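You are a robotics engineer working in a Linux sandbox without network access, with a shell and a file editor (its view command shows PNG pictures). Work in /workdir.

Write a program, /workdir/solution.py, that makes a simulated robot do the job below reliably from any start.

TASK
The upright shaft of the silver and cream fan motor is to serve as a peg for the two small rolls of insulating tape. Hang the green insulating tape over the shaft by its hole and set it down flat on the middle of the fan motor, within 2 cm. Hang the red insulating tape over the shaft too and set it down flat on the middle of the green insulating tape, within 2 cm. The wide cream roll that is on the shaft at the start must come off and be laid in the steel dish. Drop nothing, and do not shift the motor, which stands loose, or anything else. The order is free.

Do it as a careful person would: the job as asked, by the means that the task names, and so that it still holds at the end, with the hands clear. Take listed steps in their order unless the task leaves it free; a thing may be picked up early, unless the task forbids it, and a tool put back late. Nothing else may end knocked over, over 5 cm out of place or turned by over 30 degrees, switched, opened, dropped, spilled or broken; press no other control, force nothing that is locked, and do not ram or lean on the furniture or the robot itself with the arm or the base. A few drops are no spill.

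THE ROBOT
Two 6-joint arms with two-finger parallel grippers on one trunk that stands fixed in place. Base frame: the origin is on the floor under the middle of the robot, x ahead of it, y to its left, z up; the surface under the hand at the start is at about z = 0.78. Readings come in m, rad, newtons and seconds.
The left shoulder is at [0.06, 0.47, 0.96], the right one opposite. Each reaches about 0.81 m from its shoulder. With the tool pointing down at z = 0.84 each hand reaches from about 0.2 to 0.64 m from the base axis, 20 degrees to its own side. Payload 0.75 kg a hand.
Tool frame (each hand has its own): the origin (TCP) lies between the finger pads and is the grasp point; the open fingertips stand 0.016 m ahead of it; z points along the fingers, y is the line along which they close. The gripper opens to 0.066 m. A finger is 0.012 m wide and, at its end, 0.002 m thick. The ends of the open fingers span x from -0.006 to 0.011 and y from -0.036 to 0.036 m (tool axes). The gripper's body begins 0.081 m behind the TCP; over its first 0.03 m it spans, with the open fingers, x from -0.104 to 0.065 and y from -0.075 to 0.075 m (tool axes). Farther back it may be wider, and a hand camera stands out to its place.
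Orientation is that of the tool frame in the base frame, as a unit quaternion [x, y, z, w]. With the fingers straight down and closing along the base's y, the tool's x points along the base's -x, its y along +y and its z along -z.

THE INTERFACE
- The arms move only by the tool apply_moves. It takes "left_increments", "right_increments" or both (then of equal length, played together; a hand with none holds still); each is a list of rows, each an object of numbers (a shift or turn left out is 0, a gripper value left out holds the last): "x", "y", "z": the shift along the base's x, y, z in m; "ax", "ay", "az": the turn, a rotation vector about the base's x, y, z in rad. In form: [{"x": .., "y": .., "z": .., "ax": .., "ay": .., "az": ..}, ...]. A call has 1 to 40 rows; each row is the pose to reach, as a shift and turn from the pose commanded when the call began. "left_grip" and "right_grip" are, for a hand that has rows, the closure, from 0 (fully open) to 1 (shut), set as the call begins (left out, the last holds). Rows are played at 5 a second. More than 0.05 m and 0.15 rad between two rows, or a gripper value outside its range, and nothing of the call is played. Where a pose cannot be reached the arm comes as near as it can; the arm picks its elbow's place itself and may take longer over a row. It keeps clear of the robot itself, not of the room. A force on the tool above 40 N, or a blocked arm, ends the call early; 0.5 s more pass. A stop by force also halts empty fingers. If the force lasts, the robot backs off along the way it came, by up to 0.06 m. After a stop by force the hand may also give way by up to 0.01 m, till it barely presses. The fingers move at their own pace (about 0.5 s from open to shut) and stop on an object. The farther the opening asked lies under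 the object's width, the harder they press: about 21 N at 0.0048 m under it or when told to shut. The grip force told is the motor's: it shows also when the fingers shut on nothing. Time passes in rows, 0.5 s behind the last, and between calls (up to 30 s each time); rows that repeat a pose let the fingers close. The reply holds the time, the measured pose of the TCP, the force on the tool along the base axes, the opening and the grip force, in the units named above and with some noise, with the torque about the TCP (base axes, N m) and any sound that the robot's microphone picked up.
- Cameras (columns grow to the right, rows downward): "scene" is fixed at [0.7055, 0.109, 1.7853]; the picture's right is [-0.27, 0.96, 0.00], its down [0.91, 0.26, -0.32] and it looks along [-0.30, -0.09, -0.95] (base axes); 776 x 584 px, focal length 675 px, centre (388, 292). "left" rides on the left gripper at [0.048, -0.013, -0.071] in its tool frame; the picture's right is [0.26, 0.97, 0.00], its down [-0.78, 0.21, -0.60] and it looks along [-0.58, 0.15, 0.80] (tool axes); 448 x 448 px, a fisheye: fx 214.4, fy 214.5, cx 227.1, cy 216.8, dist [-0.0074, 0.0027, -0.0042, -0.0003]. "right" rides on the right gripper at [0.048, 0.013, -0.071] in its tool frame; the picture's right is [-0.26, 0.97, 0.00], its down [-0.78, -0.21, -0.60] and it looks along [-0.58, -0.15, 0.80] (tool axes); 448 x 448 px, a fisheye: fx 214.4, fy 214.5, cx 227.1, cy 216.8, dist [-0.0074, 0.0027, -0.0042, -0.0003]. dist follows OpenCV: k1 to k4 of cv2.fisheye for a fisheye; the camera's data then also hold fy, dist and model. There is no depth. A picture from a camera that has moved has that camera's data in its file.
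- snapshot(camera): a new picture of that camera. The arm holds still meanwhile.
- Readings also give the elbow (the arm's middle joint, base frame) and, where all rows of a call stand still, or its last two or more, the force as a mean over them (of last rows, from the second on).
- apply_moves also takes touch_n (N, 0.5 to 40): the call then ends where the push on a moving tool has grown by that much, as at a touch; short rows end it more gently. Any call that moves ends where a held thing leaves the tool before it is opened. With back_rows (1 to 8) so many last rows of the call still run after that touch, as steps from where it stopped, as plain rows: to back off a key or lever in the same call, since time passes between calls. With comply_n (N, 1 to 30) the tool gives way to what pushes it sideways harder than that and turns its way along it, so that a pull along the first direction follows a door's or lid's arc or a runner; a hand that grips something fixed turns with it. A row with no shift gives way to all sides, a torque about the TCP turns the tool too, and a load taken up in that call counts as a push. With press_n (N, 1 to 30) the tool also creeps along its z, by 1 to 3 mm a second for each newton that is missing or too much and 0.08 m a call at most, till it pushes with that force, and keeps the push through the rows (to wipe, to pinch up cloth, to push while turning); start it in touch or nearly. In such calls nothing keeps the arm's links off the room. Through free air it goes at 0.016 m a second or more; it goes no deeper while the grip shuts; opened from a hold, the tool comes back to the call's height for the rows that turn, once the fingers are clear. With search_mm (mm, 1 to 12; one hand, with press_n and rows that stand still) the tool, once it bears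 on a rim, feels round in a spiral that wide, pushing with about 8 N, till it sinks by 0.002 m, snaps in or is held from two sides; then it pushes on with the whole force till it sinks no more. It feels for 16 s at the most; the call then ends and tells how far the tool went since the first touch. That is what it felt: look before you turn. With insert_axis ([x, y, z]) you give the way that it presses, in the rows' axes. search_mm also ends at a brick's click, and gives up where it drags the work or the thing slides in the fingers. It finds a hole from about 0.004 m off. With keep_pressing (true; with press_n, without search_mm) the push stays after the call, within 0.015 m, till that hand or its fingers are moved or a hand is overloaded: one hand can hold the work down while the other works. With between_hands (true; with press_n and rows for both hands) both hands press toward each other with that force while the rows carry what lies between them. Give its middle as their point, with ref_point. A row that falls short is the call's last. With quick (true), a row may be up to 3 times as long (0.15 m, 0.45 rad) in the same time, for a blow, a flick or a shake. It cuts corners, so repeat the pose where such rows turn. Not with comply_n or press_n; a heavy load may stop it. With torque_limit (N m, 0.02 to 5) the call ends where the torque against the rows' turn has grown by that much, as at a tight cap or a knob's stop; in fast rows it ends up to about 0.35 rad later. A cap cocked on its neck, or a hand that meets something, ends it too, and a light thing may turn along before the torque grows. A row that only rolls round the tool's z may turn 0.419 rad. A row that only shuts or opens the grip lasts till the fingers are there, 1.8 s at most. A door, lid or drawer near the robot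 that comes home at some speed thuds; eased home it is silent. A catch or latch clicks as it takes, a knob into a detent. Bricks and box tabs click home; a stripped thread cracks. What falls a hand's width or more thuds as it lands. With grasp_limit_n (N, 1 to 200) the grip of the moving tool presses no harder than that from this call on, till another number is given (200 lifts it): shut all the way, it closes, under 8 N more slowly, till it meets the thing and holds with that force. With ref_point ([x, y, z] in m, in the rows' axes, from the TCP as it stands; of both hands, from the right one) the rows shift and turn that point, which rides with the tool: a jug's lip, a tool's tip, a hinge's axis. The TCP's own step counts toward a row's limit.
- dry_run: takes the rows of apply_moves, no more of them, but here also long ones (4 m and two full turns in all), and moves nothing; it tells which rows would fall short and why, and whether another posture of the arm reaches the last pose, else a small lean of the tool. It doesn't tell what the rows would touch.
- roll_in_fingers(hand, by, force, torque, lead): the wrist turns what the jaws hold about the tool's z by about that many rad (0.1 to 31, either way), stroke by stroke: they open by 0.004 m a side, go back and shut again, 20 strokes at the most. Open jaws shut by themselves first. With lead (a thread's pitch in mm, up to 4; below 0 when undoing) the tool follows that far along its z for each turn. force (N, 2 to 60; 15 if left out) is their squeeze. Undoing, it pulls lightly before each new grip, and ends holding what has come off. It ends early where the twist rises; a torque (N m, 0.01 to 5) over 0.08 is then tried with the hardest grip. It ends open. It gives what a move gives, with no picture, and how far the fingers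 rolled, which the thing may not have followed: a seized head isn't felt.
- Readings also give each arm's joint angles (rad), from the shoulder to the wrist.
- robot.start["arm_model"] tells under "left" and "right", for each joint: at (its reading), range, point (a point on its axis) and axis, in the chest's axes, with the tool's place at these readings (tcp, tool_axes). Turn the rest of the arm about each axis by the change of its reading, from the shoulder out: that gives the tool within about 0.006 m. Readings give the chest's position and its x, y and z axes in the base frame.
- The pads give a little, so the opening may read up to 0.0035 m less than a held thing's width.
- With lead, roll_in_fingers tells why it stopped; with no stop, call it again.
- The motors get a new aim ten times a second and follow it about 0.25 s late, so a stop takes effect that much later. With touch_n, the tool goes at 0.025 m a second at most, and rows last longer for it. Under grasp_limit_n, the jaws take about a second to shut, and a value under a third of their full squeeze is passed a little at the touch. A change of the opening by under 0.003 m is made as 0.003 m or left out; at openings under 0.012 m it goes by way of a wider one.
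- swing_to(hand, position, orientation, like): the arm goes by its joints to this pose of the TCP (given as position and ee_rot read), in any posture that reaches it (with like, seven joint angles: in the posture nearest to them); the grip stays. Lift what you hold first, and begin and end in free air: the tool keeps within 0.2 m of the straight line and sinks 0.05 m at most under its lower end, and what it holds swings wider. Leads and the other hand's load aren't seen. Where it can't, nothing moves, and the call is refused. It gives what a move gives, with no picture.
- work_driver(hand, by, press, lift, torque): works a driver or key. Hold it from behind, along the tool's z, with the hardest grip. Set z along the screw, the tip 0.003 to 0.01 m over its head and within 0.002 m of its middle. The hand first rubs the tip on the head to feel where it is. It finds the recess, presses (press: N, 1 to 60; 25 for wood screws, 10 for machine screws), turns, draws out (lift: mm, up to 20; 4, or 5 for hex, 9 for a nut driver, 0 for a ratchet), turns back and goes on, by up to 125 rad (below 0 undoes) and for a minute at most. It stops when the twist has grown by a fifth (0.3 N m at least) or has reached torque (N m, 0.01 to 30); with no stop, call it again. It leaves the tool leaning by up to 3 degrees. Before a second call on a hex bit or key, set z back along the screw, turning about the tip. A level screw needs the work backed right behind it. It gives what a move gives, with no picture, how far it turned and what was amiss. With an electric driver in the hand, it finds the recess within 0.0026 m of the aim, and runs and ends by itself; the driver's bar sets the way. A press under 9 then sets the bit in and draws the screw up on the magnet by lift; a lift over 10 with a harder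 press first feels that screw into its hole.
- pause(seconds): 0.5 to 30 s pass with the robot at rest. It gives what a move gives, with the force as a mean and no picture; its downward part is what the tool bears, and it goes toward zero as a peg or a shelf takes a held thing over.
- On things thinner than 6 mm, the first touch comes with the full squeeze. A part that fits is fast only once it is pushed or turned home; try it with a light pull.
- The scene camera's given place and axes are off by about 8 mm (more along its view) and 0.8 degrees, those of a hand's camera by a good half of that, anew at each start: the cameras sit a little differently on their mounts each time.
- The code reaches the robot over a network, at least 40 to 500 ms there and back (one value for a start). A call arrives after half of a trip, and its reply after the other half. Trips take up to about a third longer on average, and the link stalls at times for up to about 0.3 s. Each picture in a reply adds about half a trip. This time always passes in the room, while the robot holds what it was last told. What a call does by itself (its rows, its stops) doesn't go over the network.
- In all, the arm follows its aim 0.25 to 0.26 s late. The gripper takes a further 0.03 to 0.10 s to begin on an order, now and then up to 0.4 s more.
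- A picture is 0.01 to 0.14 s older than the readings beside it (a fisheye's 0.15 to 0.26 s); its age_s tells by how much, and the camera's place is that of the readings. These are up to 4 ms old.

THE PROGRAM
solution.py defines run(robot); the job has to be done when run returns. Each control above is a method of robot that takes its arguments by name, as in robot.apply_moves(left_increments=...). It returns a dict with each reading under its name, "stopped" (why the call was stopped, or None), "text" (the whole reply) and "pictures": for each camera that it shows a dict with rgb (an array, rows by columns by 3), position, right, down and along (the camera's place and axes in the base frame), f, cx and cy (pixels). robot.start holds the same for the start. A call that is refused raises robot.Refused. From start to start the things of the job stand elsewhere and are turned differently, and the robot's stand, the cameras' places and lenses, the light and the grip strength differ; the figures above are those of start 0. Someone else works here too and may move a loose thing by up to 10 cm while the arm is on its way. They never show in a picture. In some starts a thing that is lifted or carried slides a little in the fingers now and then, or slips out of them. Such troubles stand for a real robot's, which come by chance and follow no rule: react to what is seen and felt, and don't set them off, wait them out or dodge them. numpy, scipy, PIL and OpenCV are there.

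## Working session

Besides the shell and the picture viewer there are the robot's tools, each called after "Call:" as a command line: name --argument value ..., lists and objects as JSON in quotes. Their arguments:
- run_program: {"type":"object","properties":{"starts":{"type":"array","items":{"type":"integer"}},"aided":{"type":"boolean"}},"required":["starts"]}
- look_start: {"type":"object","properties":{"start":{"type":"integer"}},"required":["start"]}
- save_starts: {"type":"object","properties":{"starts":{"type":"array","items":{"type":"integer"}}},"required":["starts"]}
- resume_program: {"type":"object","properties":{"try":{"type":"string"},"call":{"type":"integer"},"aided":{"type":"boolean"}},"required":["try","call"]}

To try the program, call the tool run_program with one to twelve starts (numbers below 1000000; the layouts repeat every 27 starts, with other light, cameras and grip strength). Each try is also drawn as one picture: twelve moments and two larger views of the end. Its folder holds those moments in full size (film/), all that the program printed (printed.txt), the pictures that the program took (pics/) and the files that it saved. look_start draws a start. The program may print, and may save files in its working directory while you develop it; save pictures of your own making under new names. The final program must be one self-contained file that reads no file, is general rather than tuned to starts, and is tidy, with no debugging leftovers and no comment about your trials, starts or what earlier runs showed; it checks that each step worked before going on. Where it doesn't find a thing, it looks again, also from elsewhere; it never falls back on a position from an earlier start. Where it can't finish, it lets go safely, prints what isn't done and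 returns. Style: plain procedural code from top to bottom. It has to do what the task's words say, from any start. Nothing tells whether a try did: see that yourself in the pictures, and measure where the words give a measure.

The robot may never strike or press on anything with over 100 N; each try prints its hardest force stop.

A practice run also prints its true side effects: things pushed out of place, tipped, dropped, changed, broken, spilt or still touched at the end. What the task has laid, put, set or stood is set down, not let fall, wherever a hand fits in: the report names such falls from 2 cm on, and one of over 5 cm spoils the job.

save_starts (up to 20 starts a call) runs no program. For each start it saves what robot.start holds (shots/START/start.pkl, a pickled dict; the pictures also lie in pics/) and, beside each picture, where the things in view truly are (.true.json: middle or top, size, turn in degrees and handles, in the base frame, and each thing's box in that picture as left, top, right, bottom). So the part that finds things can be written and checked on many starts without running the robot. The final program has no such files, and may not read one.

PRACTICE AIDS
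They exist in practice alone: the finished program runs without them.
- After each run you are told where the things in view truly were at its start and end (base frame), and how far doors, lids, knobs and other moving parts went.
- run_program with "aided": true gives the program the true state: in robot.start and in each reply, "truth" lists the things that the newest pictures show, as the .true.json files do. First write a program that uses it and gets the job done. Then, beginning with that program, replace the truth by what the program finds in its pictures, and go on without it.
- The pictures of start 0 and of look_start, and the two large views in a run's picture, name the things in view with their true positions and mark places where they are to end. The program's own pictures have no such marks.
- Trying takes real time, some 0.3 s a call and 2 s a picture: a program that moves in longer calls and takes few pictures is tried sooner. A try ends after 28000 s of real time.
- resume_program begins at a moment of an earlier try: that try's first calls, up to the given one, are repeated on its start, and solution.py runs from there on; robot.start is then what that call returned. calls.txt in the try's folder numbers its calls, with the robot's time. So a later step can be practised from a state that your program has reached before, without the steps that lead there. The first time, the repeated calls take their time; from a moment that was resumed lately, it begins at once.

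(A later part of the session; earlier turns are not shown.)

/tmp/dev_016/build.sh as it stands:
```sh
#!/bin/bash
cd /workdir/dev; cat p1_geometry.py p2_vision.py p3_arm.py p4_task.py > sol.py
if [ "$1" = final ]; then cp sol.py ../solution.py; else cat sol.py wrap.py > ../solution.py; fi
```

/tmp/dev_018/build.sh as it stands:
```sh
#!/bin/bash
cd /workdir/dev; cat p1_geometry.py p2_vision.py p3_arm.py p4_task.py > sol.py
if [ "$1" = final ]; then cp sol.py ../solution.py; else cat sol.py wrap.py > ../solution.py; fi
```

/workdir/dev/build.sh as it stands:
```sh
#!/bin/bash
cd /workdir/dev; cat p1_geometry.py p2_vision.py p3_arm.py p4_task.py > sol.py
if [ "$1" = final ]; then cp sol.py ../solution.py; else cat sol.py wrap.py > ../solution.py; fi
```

```bash
cd /workdir; for r in 019_start28 019_start35 020_start28; do grep -B4 "no longer where" runs/$r/log.txt | cut -c1-170; echo; done; dev/build.sh
```

```text
 107  172.9   #53 find fan motor none d  tool 
 108  176.5 move r [ 507.5 -116.4  834.5] miss [-0.1 -1.1  0.8] [-0.4 -0.1] n 1 q [0.66, 0.45, 1.93, 0.1, -0.02, -0.02]
 109  176.5   truth [('insulat', (0.417, -0.138, 0.79), 1)]
 109  176.5   #54 find red tape none d  tool 
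 109  176.5 PRINT Starting the step afresh, because the red tape is no longer where it was.

  50   83.7   #48 find fan motor m0.94 at [455.   50.6 854.5] tilt [ 0.1 -0.7] sd [1.7 2.2 0.8 0.5 0.4] d [ 3.5 -3.   2.5] tool [-158.9   65.   185.8]
  51   86.7 move r [ 379.5 -135.3  834.5] miss [-0.3 -0.2 -2.5] [0.5 0.5] n 1 q [0.81, 0.22, 2.27, 0.03, 0.05, -0.02]
  52   86.7   truth [('insulat', (0.338, -0.066, 0.789), 0)]
  52   86.7   #49 find green tape none d  tool 
  52   86.7 PRINT Starting the step afresh, because the green tape is no longer where it was.

  69  124.3      offsets [ 0.3 -0.6  0.8 -4.  -1.5  0.3] -> [ 317.6 -156.9  779.9] [-0.  -0.2]
  70  126.9 move r [ 317.6 -157.1  834.4] miss [ 1.2 -1.9 -1.5] [-0.1  0.1] n 1 q [0.44, 0.28, 2.26, 1.33, 0.79, -2.27]
  71  126.9   truth [('insulat', (0.408, -0.154, 0.789), 0)]
  71  126.9   #60 find green tape none d  tool 
  71  126.9 PRINT Starting the step afresh, because the green tape is no longer where it was.
```

Call:
run_program --starts '[54,55,56,57,58,60,63,64,65,66,67,68]' --aided true

```text
start 54: the program ran to its end; ended at 179 s after 145 calls; force stops 0; side effects: none; picture: runs/021_start54/film.png
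truly, at the start (base frame, m): masking tape middle [0.45, 0.05, 0.864], turned -90.0 degrees; screw dish top [0.621, 0.303, 0.796], turned 114.0 degrees; insulating tape middle [0.425, -0.264, 0.789], turned -132.0 degrees; ceiling fan motor middle [0.45, 0.05, 0.821], turned -90.0 degrees; insulating tape middle [0.5, -0.122, 0.789], turned -178.0 degrees; fan motor shaft middle [0.45, 0.05, 0.911], turned to -0.0 degrees (shut 0.0, open 360.0)
truly, at the end (base frame, m): masking tape middle [0.62, 0.302, 0.808], turned -70.0 degrees; screw dish top [0.621, 0.303, 0.796], turned 114.0 degrees; insulating tape middle [0.451, 0.051, 0.872], turned -107.0 degrees; ceiling fan motor middle [0.45, 0.05, 0.821], turned -90.0 degrees; insulating tape middle [0.451, 0.053, 0.891], turned -166.0 degrees; test socket switch middle [0.623, -0.723, 0.834], turned to -9.0 degrees (shut -9.0, open 9.0); steel parts dish middle [0.621, 0.303, 0.803], turned 114.0 degrees; router supply switch middle [0.623, -0.785, 0.834], turned to -9.0 degrees (shut -9.0, open 9.0)
truly, parts that move: fan motor shaft turns from 0 (shut) to 360 (open) degrees: -0 at the start, -0 to -0 on the way, -0 at the end; test socket switch turns from -9 (shut) to 9 (open) degrees: -9 at the start, -9 to -9 on the way, -9 at the end; router supply switch turns from -9 (shut) to 9 (open) degrees: -9 at the start, -9 to -9 on the way, -9 at the end; steel terminal screw turns from 0 (shut) to 1080 (open) degrees: 0 at the start, 0 to 0 on the way, 0 at the end; brass terminal screw turns from 0 (shut) to 1080 (open) degrees: 360 at the start, 360 to 360 on the way, 360 at the end; skirt's neutral contact slides from 0 (shut) to 2 (open) mm: -0 at the start, -0 to -0 on the way, -0 at the end; bit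 case lid turns from 0 (shut) to 165 (open) degrees: -0 at the start, -0 to -0 on the way, -0 at the end; large fibre router front antenna turns from 4 (shut) to 95 (open) degrees: 4.4 at the start, 4.4 to 4.4 on the way, 4.4 at the end
Done: the cream roll lies in the dish, the green tape on the motor and the red tape on the green one.

start 55: the program ran to its end; ended at 216 s after 150 calls; force stops 0; side effects: none; picture: runs/021_start55/film.png
truly, at the start (base frame, m): masking tape middle [0.45, 0.05, 0.864], turned -90.0 degrees; screw dish top [0.594, 0.331, 0.796], turned -174.0 degrees; insulating tape middle [0.309, -0.15, 0.789], turned 72.0 degrees; ceiling fan motor middle [0.45, 0.05, 0.821], turned -90.0 degrees; insulating tape middle [0.504, -0.106, 0.789], turned -89.0 degrees; fan motor shaft middle [0.45, 0.05, 0.911], turned to -0.0 degrees (shut 0.0, open 360.0)
truly, at the end (base frame, m): masking tape middle [0.593, 0.331, 0.808], turned -65.0 degrees; screw dish top [0.594, 0.331, 0.796], turned -175.0 degrees; insulating tape middle [0.45, 0.052, 0.872], turned 18.0 degrees; ceiling fan motor middle [0.45, 0.05, 0.821], turned -90.0 degrees; insulating tape middle [0.452, 0.052, 0.891], turned -76.0 degrees; steel parts dish middle [0.594, 0.331, 0.803], turned -175.0 degrees; test socket switch middle [0.623, -0.723, 0.834], turned to -9.0 degrees (shut -9.0, open 9.0)
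truly, parts that move: fan motor shaft turns from 0 (shut) to 360 (open) degrees: -0 at the start, -0 to -0 on the way, 0 at the end; test socket switch turns from -9 (shut) to 9 (open) degrees: -9 at the start, -9 to -9 on the way, -9 at the end; steel terminal screw turns from 0 (shut) to 1080 (open) degrees: 0 at the start, 0 to 0 on the way, 0 at the end; brass terminal screw turns from 0 (shut) to 1080 (open) degrees: 360 at the start, 360 to 360 on the way, 360 at the end; bit case lid turns from 0 (shut) to 165 (open) degrees: -0 at the start, -0 to -0 on the way, -0 at the end; large fibre router front antenna turns from 4 (shut) to 95 (open) degrees: 4.4 at the start, 4.4 to 4.4 on the way, 4.4 at the end; pliers handle turns from 0 (shut) to 32 (open) degrees: 0 at the start, 0 to 0 on the way, 0 at the end
Done: the cream roll lies in the dish, the green tape on the motor and the red tape on the green one.

start 56: the program ran to its end; ended at 298 s after 178 calls; force stops 0; side effects: none; picture: runs/021_start56/film.png
truly, at the start (base frame, m): masking tape middle [0.45, 0.05, 0.864], turned -90.0 degrees; screw dish top [0.595, 0.276, 0.796], turned 79.0 degrees; insulating tape middle [0.312, -0.182, 0.789], turned -92.0 degrees; ceiling fan motor middle [0.45, 0.05, 0.821], turned -90.0 degrees; insulating tape middle [0.498, -0.158, 0.789], turned -103.0 degrees; fan motor shaft middle [0.45, 0.05, 0.911], turned to -0.0 degrees (shut 0.0, open 360.0)
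truly, at the end (base frame, m): masking tape middle [0.593, 0.275, 0.808], turned -73.0 degrees; screw dish top [0.595, 0.276, 0.796], turned 79.0 degrees; insulating tape middle [0.451, 0.051, 0.872], turned -173.0 degrees; ceiling fan motor middle [0.45, 0.05, 0.821], turned -90.0 degrees; insulating tape middle [0.451, 0.051, 0.891], turned -83.0 degrees; test socket switch middle [0.623, -0.723, 0.834], turned to -9.0 degrees (shut -9.0, open 9.0); steel parts dish middle [0.595, 0.276, 0.803], turned 79.0 degrees; router supply switch middle [0.623, -0.785, 0.834], turned to -9.0 degrees (shut -9.0, open 9.0)
truly, parts that move: fan motor shaft turns from 0 (shut) to 360 (open) degrees: -0 at the start, -0 to -0 on the way, 0 at the end; test socket switch turns from -9 (shut) to 9 (open) degrees: -9 at the start, -9 to -9 on the way, -9 at the end; steel terminal screw turns from 0 (shut) to 1080 (open) degrees: 0 at the start, 0 to 0 on the way, 0 at the end; brass terminal screw turns from 0 (shut) to 1080 (open) degrees: 360 at the start, 360 to 360 on the way, 360 at the end; bit case lid turns from 0 (shut) to 165 (open) degrees: -0 at the start, -0 to -0 on the way, -0 at the end; large fibre router front antenna turns from 4 (shut) to 95 (open) degrees: 4.4 at the start, 4.4 to 4.4 on the way, 4.4 at the end; router supply switch turns from -9 (shut) to 9 (open) degrees: -9 at the start, -9 to -9 on the way, -9 at the end; pliers handle turns from 0 (shut) to 32 (open) degrees: 0 at the start, 0 to 0 on the way, 0 at the end
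Trying again, because the cream roll is not seen in the fingers.
Starting the step afresh, because the arm was stopped in row 1 (left hand): the held thing left the tool; the commanded pose is now the measured one.
Starting the step afresh, because the red tape has slid to the fingertips.
Done: the cream roll lies in the dish, the green tape on the motor and the red tape on the green one.

start 57: the program ran to its end; ended at 230 s after 158 calls; force stops 0; side effects: none; picture: runs/021_start57/film.png
truly, at the start (base frame, m): masking tape middle [0.45, 0.05, 0.864], turned -90.0 degrees; screw dish top [0.628, 0.331, 0.796], turned 112.0 degrees; insulating tape middle [0.368, -0.218, 0.789], turned 92.0 degrees; ceiling fan motor middle [0.45, 0.05, 0.821], turned -90.0 degrees; insulating tape middle [0.471, -0.124, 0.789], turned -46.0 degrees; fan motor shaft middle [0.45, 0.05, 0.911], turned to -0.0 degrees (shut 0.0, open 360.0); steel parts dish middle [0.628, 0.331, 0.803], turned 112.0 degrees
truly, at the end (base frame, m): masking tape middle [0.627, 0.331, 0.808], turned -64.0 degrees; screw dish top [0.628, 0.331, 0.796], turned 112.0 degrees; insulating tape middle [0.451, 0.051, 0.872], turned 54.0 degrees; ceiling fan motor middle [0.45, 0.05, 0.821], turned -90.0 degrees; insulating tape middle [0.453, 0.051, 0.891], turned -27.0 degrees; test socket switch middle [0.623, -0.723, 0.834], turned to -9.0 degrees (shut -9.0, open 9.0); steel parts dish middle [0.628, 0.331, 0.803], turned 112.0 degrees
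truly, parts that move: fan motor shaft turns from 0 (shut) to 360 (open) degrees: -0 at the start, -0 to -0 on the way, -0 at the end; test socket switch turns from -9 (shut) to 9 (open) degrees: -9 at the start, -9 to -9 on the way, -9 at the end; steel terminal screw turns from 0 (shut) to 1080 (open) degrees: 0 at the start, 0 to 0 on the way, 0 at the end; brass terminal screw turns from 0 (shut) to 1080 (open) degrees: 360 at the start, 360 to 360 on the way, 360 at the end; skirt's neutral contact slides from 0 (shut) to 2 (open) mm: -0 at the start, -0 to -0 on the way, -0 at the end; bit case lid turns from 0 (shut) to 165 (open) degrees: -0 at the start, -0 to -0 on the way, -0 at the end; large fibre router front antenna turns from 4 (shut) to 95 (open) degrees: 4.4 at the start, 4.4 to 4.4 on the way, 4.4 at the end; router supply switch turns from -9 (shut) to 9 (open) degrees: -9 at the start, -9 to -9 on the way, -9 at the end
Starting the step afresh, because the green tape is no longer where it was.
Done: the cream roll lies in the dish, the green tape on the motor and the red tape on the green one.

start 58: the program ran to its end; ended at 186 s after 132 calls; force stops 0; side effects: none; picture: runs/021_start58/film.png
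truly, at the start (base frame, m): masking tape middle [0.4, 0.05, 0.864], turned -90.0 degrees; screw dish top [0.554, 0.324, 0.796], turned -140.0 degrees; insulating tape middle [0.365, -0.246, 0.789], turned 31.0 degrees; ceiling fan motor middle [0.4, 0.05, 0.821], turned -90.0 degrees; insulating tape middle [0.453, -0.088, 0.789], turned -163.0 degrees; fan motor shaft middle [0.4, 0.05, 0.911], turned to -0.0 degrees (shut 0.0, open 360.0); steel parts dish middle [0.554, 0.324, 0.803], turned -140.0 degrees
truly, at the end (base frame, m): masking tape middle [0.554, 0.323, 0.808], turned -64.0 degrees; screw dish top [0.554, 0.324, 0.796], turned -139.0 degrees; insulating tape middle [0.401, 0.051, 0.872], turned 25.0 degrees; ceiling fan motor middle [0.4, 0.05, 0.821], turned -90.0 degrees; insulating tape middle [0.402, 0.051, 0.891], turned -155.0 degrees; test socket switch middle [0.573, -0.723, 0.834], turned to -9.0 degrees (shut -9.0, open 9.0); steel parts dish middle [0.554, 0.324, 0.803], turned -139.0 degrees; router supply switch middle [0.573, -0.785, 0.834], turned to -9.0 degrees (shut -9.0, open 9.0)
truly, parts that move: fan motor shaft turns from 0 (shut) to 360 (open) degrees: -0 at the start, -0 to -0 on the way, 0 at the end; test socket switch turns from -9 (shut) to 9 (open) degrees: -9 at the start, -9 to -9 on the way, -9 at the end; router supply switch turns from -9 (shut) to 9 (open) degrees: -9 at the start, -9 to -9 on the way, -9 at the end; steel terminal screw turns from 0 (shut) to 1080 (open) degrees: 0 at the start, 0 to 0 on the way, 0 at the end; brass terminal screw turns from 0 (shut) to 1080 (open) degrees: 360 at the start, 360 to 360 on the way, 360 at the end; bit case lid turns from 0 (shut) to 165 (open) degrees: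 -0 at the start, -0 to -0 on the way, -0 at the end; large fibre router front antenna turns from 4 (shut) to 95 (open) degrees: 4.4 at the start, 4.4 to 4.4 on the way, 4.4 at the end; pliers handle turns from 0 (shut) to 32 (open) degrees: 0 at the start, 0 to 0 on the way, 0 at the end
Done: the cream roll lies in the dish, the green tape on the motor and the red tape on the green one.

start 60: the program ran to its end; ended at 201 s after 145 calls; force stops 0; side effects: none; picture: runs/021_start60/film.png
truly, at the start (base frame, m): masking tape middle [0.45, 0.1, 0.864], turned -90.0 degrees; screw dish top [0.602, 0.376, 0.796], turned 39.0 degrees; insulating tape middle [0.328, -0.064, 0.789], turned -95.0 degrees; ceiling fan motor middle [0.45, 0.1, 0.821], turned -90.0 degrees; insulating tape middle [0.495, -0.043, 0.789], turned 71.0 degrees; fan motor shaft middle [0.45, 0.1, 0.911], turned to -0.0 degrees (shut 0.0, open 360.0); steel parts dish middle [0.602, 0.376, 0.803], turned 39.0 degrees
truly, at the end (base frame, m): masking tape middle [0.603, 0.376, 0.808], turned -65.0 degrees; screw dish top [0.602, 0.377, 0.796], turned 39.0 degrees; insulating tape middle [0.449, 0.102, 0.872], turned -133.0 degrees; ceiling fan motor middle [0.45, 0.1, 0.821], turned -90.0 degrees; insulating tape middle [0.451, 0.101, 0.891], turned 75.0 degrees; steel parts dish middle [0.602, 0.377, 0.803], turned 39.0 degrees; test socket switch middle [0.623, -0.673, 0.834], turned to -9.0 degrees (shut -9.0, open 9.0); router supply switch middle [0.623, -0.735, 0.834], turned to -9.0 degrees (shut -9.0, open 9.0)
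truly, parts that move: fan motor shaft turns from 0 (shut) to 360 (open) degrees: -0 at the start, -0 to -0 on the way, 0 at the end; test socket switch turns from -9 (shut) to 9 (open) degrees: -9 at the start, -9 to -9 on the way, -9 at the end; router supply switch turns from -9 (shut) to 9 (open) degrees: -9 at the start, -9 to -9 on the way, -9 at the end; steel terminal screw turns from 0 (shut) to 1080 (open) degrees: 0 at the start, 0 to 0 on the way, 0 at the end; brass terminal screw turns from 0 (shut) to 1080 (open) degrees: 360 at the start, 360 to 360 on the way, 360 at the end; bit case lid turns from 0 (shut) to 165 (open) degrees: -0 at the start, -0 to -0 on the way, -0 at the end; large fibre router front antenna turns from 4 (shut) to 95 (open) degrees: 4.4 at the start, 4.4 to 4.4 on the way, 4.4 at the end; pliers handle turns from 0 (shut) to 32 (open) degrees: 0 at the start, 0 to 0 on the way, 0 at the end
Done: the cream roll lies in the dish, the green tape on the motor and the red tape on the green one.

start 63: the program ran to its end; ended at 212 s after 136 calls; force stops 0; side effects: none; picture: runs/021_start63/film.png
truly, at the start (base frame, m): masking tape middle [0.45, 0.05, 0.864], turned -90.0 degrees; screw dish top [0.628, 0.303, 0.796], turned -62.0 degrees; insulating tape middle [0.341, -0.175, 0.789], turned -83.0 degrees; ceiling fan motor middle [0.45, 0.05, 0.821], turned -90.0 degrees; insulating tape middle [0.505, -0.095, 0.789], turned -14.0 degrees; fan motor shaft middle [0.45, 0.05, 0.911], turned to -0.0 degrees (shut 0.0, open 360.0); steel parts dish middle [0.628, 0.303, 0.803], turned -62.0 degrees
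truly, at the end (base frame, m): masking tape middle [0.627, 0.303, 0.808], turned -66.0 degrees; screw dish top [0.628, 0.303, 0.796], turned -62.0 degrees; insulating tape middle [0.451, 0.05, 0.872], turned -132.0 degrees; ceiling fan motor middle [0.45, 0.05, 0.821], turned -90.0 degrees; insulating tape middle [0.452, 0.053, 0.891], turned 0.0 degrees; test socket switch middle [0.623, -0.723, 0.834], turned to -9.0 degrees (shut -9.0, open 9.0); steel parts dish middle [0.628, 0.303, 0.803], turned -62.0 degrees
truly, parts that move: fan motor shaft turns from 0 (shut) to 360 (open) degrees: -0 at the start, -0 to -0 on the way, -0 at the end; test socket switch turns from -9 (shut) to 9 (open) degrees: -9 at the start, -9 to -9 on the way, -9 at the end; steel terminal screw turns from 0 (shut) to 1080 (open) degrees: 0 at the start, 0 to 0 on the way, 0 at the end; brass terminal screw turns from 0 (shut) to 1080 (open) degrees: 360 at the start, 360 to 360 on the way, 360 at the end; bit case lid turns from 0 (shut) to 165 (open) degrees: -0 at the start, -0 to -0 on the way, -0 at the end; large fibre router front antenna turns from 4 (shut) to 95 (open) degrees: 4.4 at the start, 4.4 to 4.4 on the way, 4.4 at the end; pliers handle turns from 0 (shut) to 32 (open) degrees: 0 at the start, 0 to 0 on the way, 0 at the end
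Done: the cream roll lies in the dish, the green tape on the motor and the red tape on the green one.

start 64: the program ran to its end; ended at 251 s after 162 calls; force stops 0; side effects: none; picture: runs/021_start64/film.png
truly, at the start (base frame, m): masking tape middle [0.45, 0.0, 0.864], turned -90.0 degrees; screw dish top [0.605, 0.223, 0.796], turned 50.0 degrees; insulating tape middle [0.384, -0.31, 0.789], turned 87.0 degrees; ceiling fan motor middle [0.45, 0.0, 0.821], turned -90.0 degrees; insulating tape middle [0.486, -0.134, 0.789], turned -7.0 degrees; fan motor shaft middle [0.45, 0.0, 0.911], turned to -0.0 degrees (shut 0.0, open 360.0); steel parts dish middle [0.605, 0.223, 0.803], turned 50.0 degrees
truly, at the end (base frame, m): masking tape middle [0.603, 0.222, 0.808], turned -86.0 degrees; screw dish top [0.605, 0.223, 0.796], turned 50.0 degrees; insulating tape middle [0.449, 0.0, 0.872], turned 112.0 degrees; ceiling fan motor middle [0.45, 0.0, 0.821], turned -90.0 degrees; insulating tape middle [0.45, 0.001, 0.891], turned 4.0 degrees
truly, parts that move: fan motor shaft turns from 0 (shut) to 360 (open) degrees: -0 at the start, -0 to -0 on the way, 0 at the end; steel terminal screw turns from 0 (shut) to 1080 (open) degrees: 0 at the start, 0 to 0 on the way, 0 at the end; brass terminal screw turns from 0 (shut) to 1080 (open) degrees: 360 at the start, 360 to 360 on the way, 360 at the end; bit case lid turns from 0 (shut) to 165 (open) degrees: -0 at the start, -0 to -0 on the way, -0 at the end; large fibre router front antenna turns from 4 (shut) to 95 (open) degrees: 4.4 at the start, 4.4 to 4.4 on the way, 4.4 at the end
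Starting the step afresh, because the cream roll has slipped out of the fingers.
Starting the step afresh, because the arm was stopped in row 1 (left hand): the held thing left the tool; the commanded pose is now the measured one.
Done: the cream roll lies in the dish, the green tape on the motor and the red tape on the green one.

start 65: the program ran to its end; ended at 256 s after 166 calls; force stops 0; side effects: none; picture: runs/021_start65/film.png
truly, at the start (base frame, m): masking tape middle [0.45, 0.05, 0.864], turned -90.0 degrees; screw dish top [0.618, 0.354, 0.796], turned 74.0 degrees; insulating tape middle [0.375, -0.148, 0.789], turned 170.0 degrees; ceiling fan motor middle [0.45, 0.05, 0.821], turned -90.0 degrees; insulating tape middle [0.489, -0.091, 0.789], turned -13.0 degrees; fan motor shaft middle [0.45, 0.05, 0.911], turned to -0.0 degrees (shut 0.0, open 360.0); steel parts dish middle [0.618, 0.354, 0.803], turned 74.0 degrees
truly, at the end (base frame, m): masking tape middle [0.616, 0.351, 0.808], turned -64.0 degrees; screw dish top [0.618, 0.354, 0.796], turned 74.0 degrees; insulating tape middle [0.45, 0.051, 0.872], turned -169.0 degrees; ceiling fan motor middle [0.45, 0.05, 0.821], turned -90.0 degrees; insulating tape middle [0.451, 0.053, 0.891], turned 9.0 degrees; test socket switch middle [0.623, -0.723, 0.834], turned to -9.0 degrees (shut -9.0, open 9.0); steel parts dish middle [0.618, 0.354, 0.803], turned 74.0 degrees; router supply switch middle [0.623, -0.785, 0.834], turned to -9.0 degrees (shut -9.0, open 9.0)
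truly, parts that move: fan motor shaft turns from 0 (shut) to 360 (open) degrees: -0 at the start, -0 to -0 on the way, -0 at the end; test socket switch turns from -9 (shut) to 9 (open) degrees: -9 at the start, -9 to -9 on the way, -9 at the end; router supply switch turns from -9 (shut) to 9 (open) degrees: -9 at the start, -9 to -9 on the way, -9 at the end; steel terminal screw turns from 0 (shut) to 1080 (open) degrees: 0 at the start, 0 to 0 on the way, 0 at the end; brass terminal screw turns from 0 (shut) to 1080 (open) degrees: 360 at the start, 360 to 360 on the way, 360 at the end; bit case lid turns from 0 (shut) to 165 (open) degrees: -0 at the start, -0 to -0 on the way, -0 at the end; large fibre router front antenna turns from 4 (shut) to 95 (open) degrees: 4.4 at the start, 4.4 to 4.4 on the way, 4.4 at the end; pliers handle turns from 0 (shut) to 32 (open) degrees: 0 at the start, 0 to 0 on the way, 0 at the end
Starting the step afresh, because the green tape is no longer where it was.
Done: the cream roll lies in the dish, the green tape on the motor and the red tape on the green one.

start 66: the program ran to its end; ended at 275 s after 141 calls; force stops 0; side effects: none; picture: runs/021_start66/film.png
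truly, at the start (base frame, m): masking tape middle [0.4, 0.05, 0.864], turned -90.0 degrees; screw dish top [0.602, 0.337, 0.796], turned -2.0 degrees; insulating tape middle [0.265, -0.228, 0.789], turned -112.0 degrees; ceiling fan motor middle [0.4, 0.05, 0.821], turned -90.0 degrees; insulating tape middle [0.422, -0.159, 0.789], turned 60.0 degrees; fan motor shaft middle [0.4, 0.05, 0.911], turned to -0.0 degrees (shut 0.0, open 360.0); steel parts dish middle [0.602, 0.337, 0.803], turned -2.0 degrees
truly, at the end (base frame, m): masking tape middle [0.602, 0.336, 0.808], turned -58.0 degrees; screw dish top [0.602, 0.337, 0.796], turned -2.0 degrees; insulating tape middle [0.4, 0.051, 0.872], turned -175.0 degrees; ceiling fan motor middle [0.4, 0.05, 0.821], turned -90.0 degrees; insulating tape middle [0.401, 0.052, 0.891], turned 76.0 degrees; test socket switch middle [0.573, -0.723, 0.834], turned to -9.0 degrees (shut -9.0, open 9.0); steel parts dish middle [0.602, 0.337, 0.803], turned -2.0 degrees; router supply switch middle [0.573, -0.785, 0.834], turned to -9.0 degrees (shut -9.0, open 9.0)
truly, parts that move: fan motor shaft turns from 0 (shut) to 360 (open) degrees: -0 at the start, -0 to -0 on the way, -0 at the end; test socket switch turns from -9 (shut) to 9 (open) degrees: -9 at the start, -9 to -9 on the way, -9 at the end; router supply switch turns from -9 (shut) to 9 (open) degrees: -9 at the start, -9 to -9 on the way, -9 at the end; brass terminal screw turns from 0 (shut) to 1080 (open) degrees: 360 at the start, 360 to 360 on the way, 360 at the end; bit case lid turns from 0 (shut) to 165 (open) degrees: -0 at the start, -0 to -0 on the way, -0 at the end; large fibre router front antenna turns from 4 (shut) to 95 (open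) degrees: 4.4 at the start, 4.4 to 4.4 on the way, 4.4 at the end; pliers handle turns from 0 (shut) to 32 (open) degrees: 0 at the start, 0 to 0 on the way, 0 at the end
Starting the step afresh, because the green tape is no longer where it was.
Done: the cream roll lies in the dish, the green tape on the motor and the red tape on the green one.

start 67: the program ran to its end; ended at 209 s after 145 calls; force stops 0; side effects: none; picture: runs/021_start67/film.png
truly, at the start (base frame, m): masking tape middle [0.45, 0.1, 0.864], turned -90.0 degrees; screw dish top [0.611, 0.284, 0.796], turned 128.0 degrees; insulating tape middle [0.326, -0.185, 0.789], turned -139.0 degrees; ceiling fan motor middle [0.45, 0.1, 0.821], turned -90.0 degrees; insulating tape middle [0.503, -0.067, 0.789], turned 161.0 degrees; fan motor shaft middle [0.45, 0.1, 0.911], turned to -0.0 degrees (shut 0.0, open 360.0); steel parts dish middle [0.611, 0.284, 0.803], turned 128.0 degrees
truly, at the end (base frame, m): masking tape middle [0.61, 0.282, 0.808], turned -75.0 degrees; screw dish top [0.611, 0.284, 0.796], turned 128.0 degrees; insulating tape middle [0.452, 0.101, 0.872], turned -180.0 degrees; ceiling fan motor middle [0.45, 0.1, 0.821], turned -90.0 degrees; insulating tape middle [0.451, 0.101, 0.891], turned 174.0 degrees; test socket switch middle [0.623, -0.673, 0.834], turned to -9.0 degrees (shut -9.0, open 9.0); router supply switch middle [0.623, -0.735, 0.834], turned to -9.0 degrees (shut -9.0, open 9.0); steel parts dish middle [0.611, 0.284, 0.803], turned 128.0 degrees
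truly, parts that move: fan motor shaft turns from 0 (shut) to 360 (open) degrees: -0 at the start, -0 to -0 on the way, -0 at the end; test socket switch turns from -9 (shut) to 9 (open) degrees: -9 at the start, -9 to -9 on the way, -9 at the end; router supply switch turns from -9 (shut) to 9 (open) degrees: -9 at the start, -9 to -9 on the way, -9 at the end; steel terminal screw turns from 0 (shut) to 1080 (open) degrees: 0 at the start, 0 to 0 on the way, 0 at the end; brass terminal screw turns from 0 (shut) to 1080 (open) degrees: 360 at the start, 360 to 360 on the way, 360 at the end; skirt's neutral contact slides from 0 (shut) to 2 (open) mm: -0 at the start, -0 to -0 on the way, -0 at the end; bit case lid turns from 0 (shut) to 165 (open) degrees: -0 at the start, -0 to -0 on the way, -0 at the end
Done: the cream roll lies in the dish, the green tape on the motor and the red tape on the green one.

start 68: the program ran to its end; ended at 260 s after 141 calls; force stops 0; side effects: none; picture: runs/021_start68/film.png
truly, at the start (base frame, m): masking tape middle [0.4, 0.0, 0.864], turned -90.0 degrees; screw dish top [0.565, 0.276, 0.796], turned 93.0 degrees; insulating tape middle [0.328, -0.287, 0.789], turned -176.0 degrees; ceiling fan motor middle [0.4, 0.0, 0.821], turned -90.0 degrees; insulating tape middle [0.445, -0.18, 0.789], turned 30.0 degrees; fan motor shaft middle [0.4, 0.0, 0.911], turned to -0.0 degrees (shut 0.0, open 360.0); steel parts dish middle [0.565, 0.276, 0.803], turned 93.0 degrees
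truly, at the end (base frame, m): masking tape middle [0.562, 0.273, 0.808], turned -66.0 degrees; screw dish top [0.565, 0.276, 0.796], turned 93.0 degrees; insulating tape middle [0.402, 0.001, 0.872], turned 133.0 degrees; ceiling fan motor middle [0.4, 0.0, 0.821], turned -90.0 degrees; insulating tape middle [0.401, 0.002, 0.891], turned 44.0 degrees; steel parts dish middle [0.565, 0.276, 0.803], turned 93.0 degrees; test socket switch middle [0.573, -0.773, 0.834], turned to -9.0 degrees (shut -9.0, open 9.0)
truly, parts that move: fan motor shaft turns from 0 (shut) to 360 (open) degrees: -0 at the start, -0 to -0 on the way, 0 at the end; test socket switch turns from -9 (shut) to 9 (open) degrees: -9 at the start, -9 to -9 on the way, -9 at the end; steel terminal screw turns from 0 (shut) to 1080 (open) degrees: 0 at the start, 0 to 0 on the way, 0 at the end; brass terminal screw turns from 0 (shut) to 1080 (open) degrees: 360 at the start, 360 to 360 on the way, 360 at the end; bit case lid turns from 0 (shut) to 165 (open) degrees: -0 at the start, -0 to -0 on the way, -0 at the end; large fibre router front antenna turns from 4 (shut) to 95 (open) degrees: 4.4 at the start, 4.4 to 4.4 on the way, 4.4 at the end; pliers handle turns from 0 (shut) to 32 (open) degrees: 0 at the start, 0 to 0 on the way, 0 at the end
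Done: the cream roll lies in the dish, the green tape on the motor and the red tape on the green one.
```

```bash
cd /workdir; ls; ls runs | tail -20; wc -l dev/p*.py; cat dev/build.sh
```

```text
dev
pics
runs
shots
solution.py
start0
019_start35
019_start59
019_start61
019_start62
019_start8
020_start28
020_start47
020_start62
021_start54
021_start55
021_start56
021_start57
021_start58
021_start60
021_start63
021_start64
021_start65
021_start66
021_start67
021_start68
   64 dev/p1_geometry.py
  247 dev/p2_vision.py
  266 dev/p3_arm.py
  440 dev/p4_task.py
 1017 total
#!/bin/bash
cd /workdir/dev; cat p1_geometry.py p2_vision.py p3_arm.py p4_task.py > sol.py
if [ "$1" = final ]; then cp sol.py ../solution.py; else cat sol.py wrap.py > ../solution.py; fi
```

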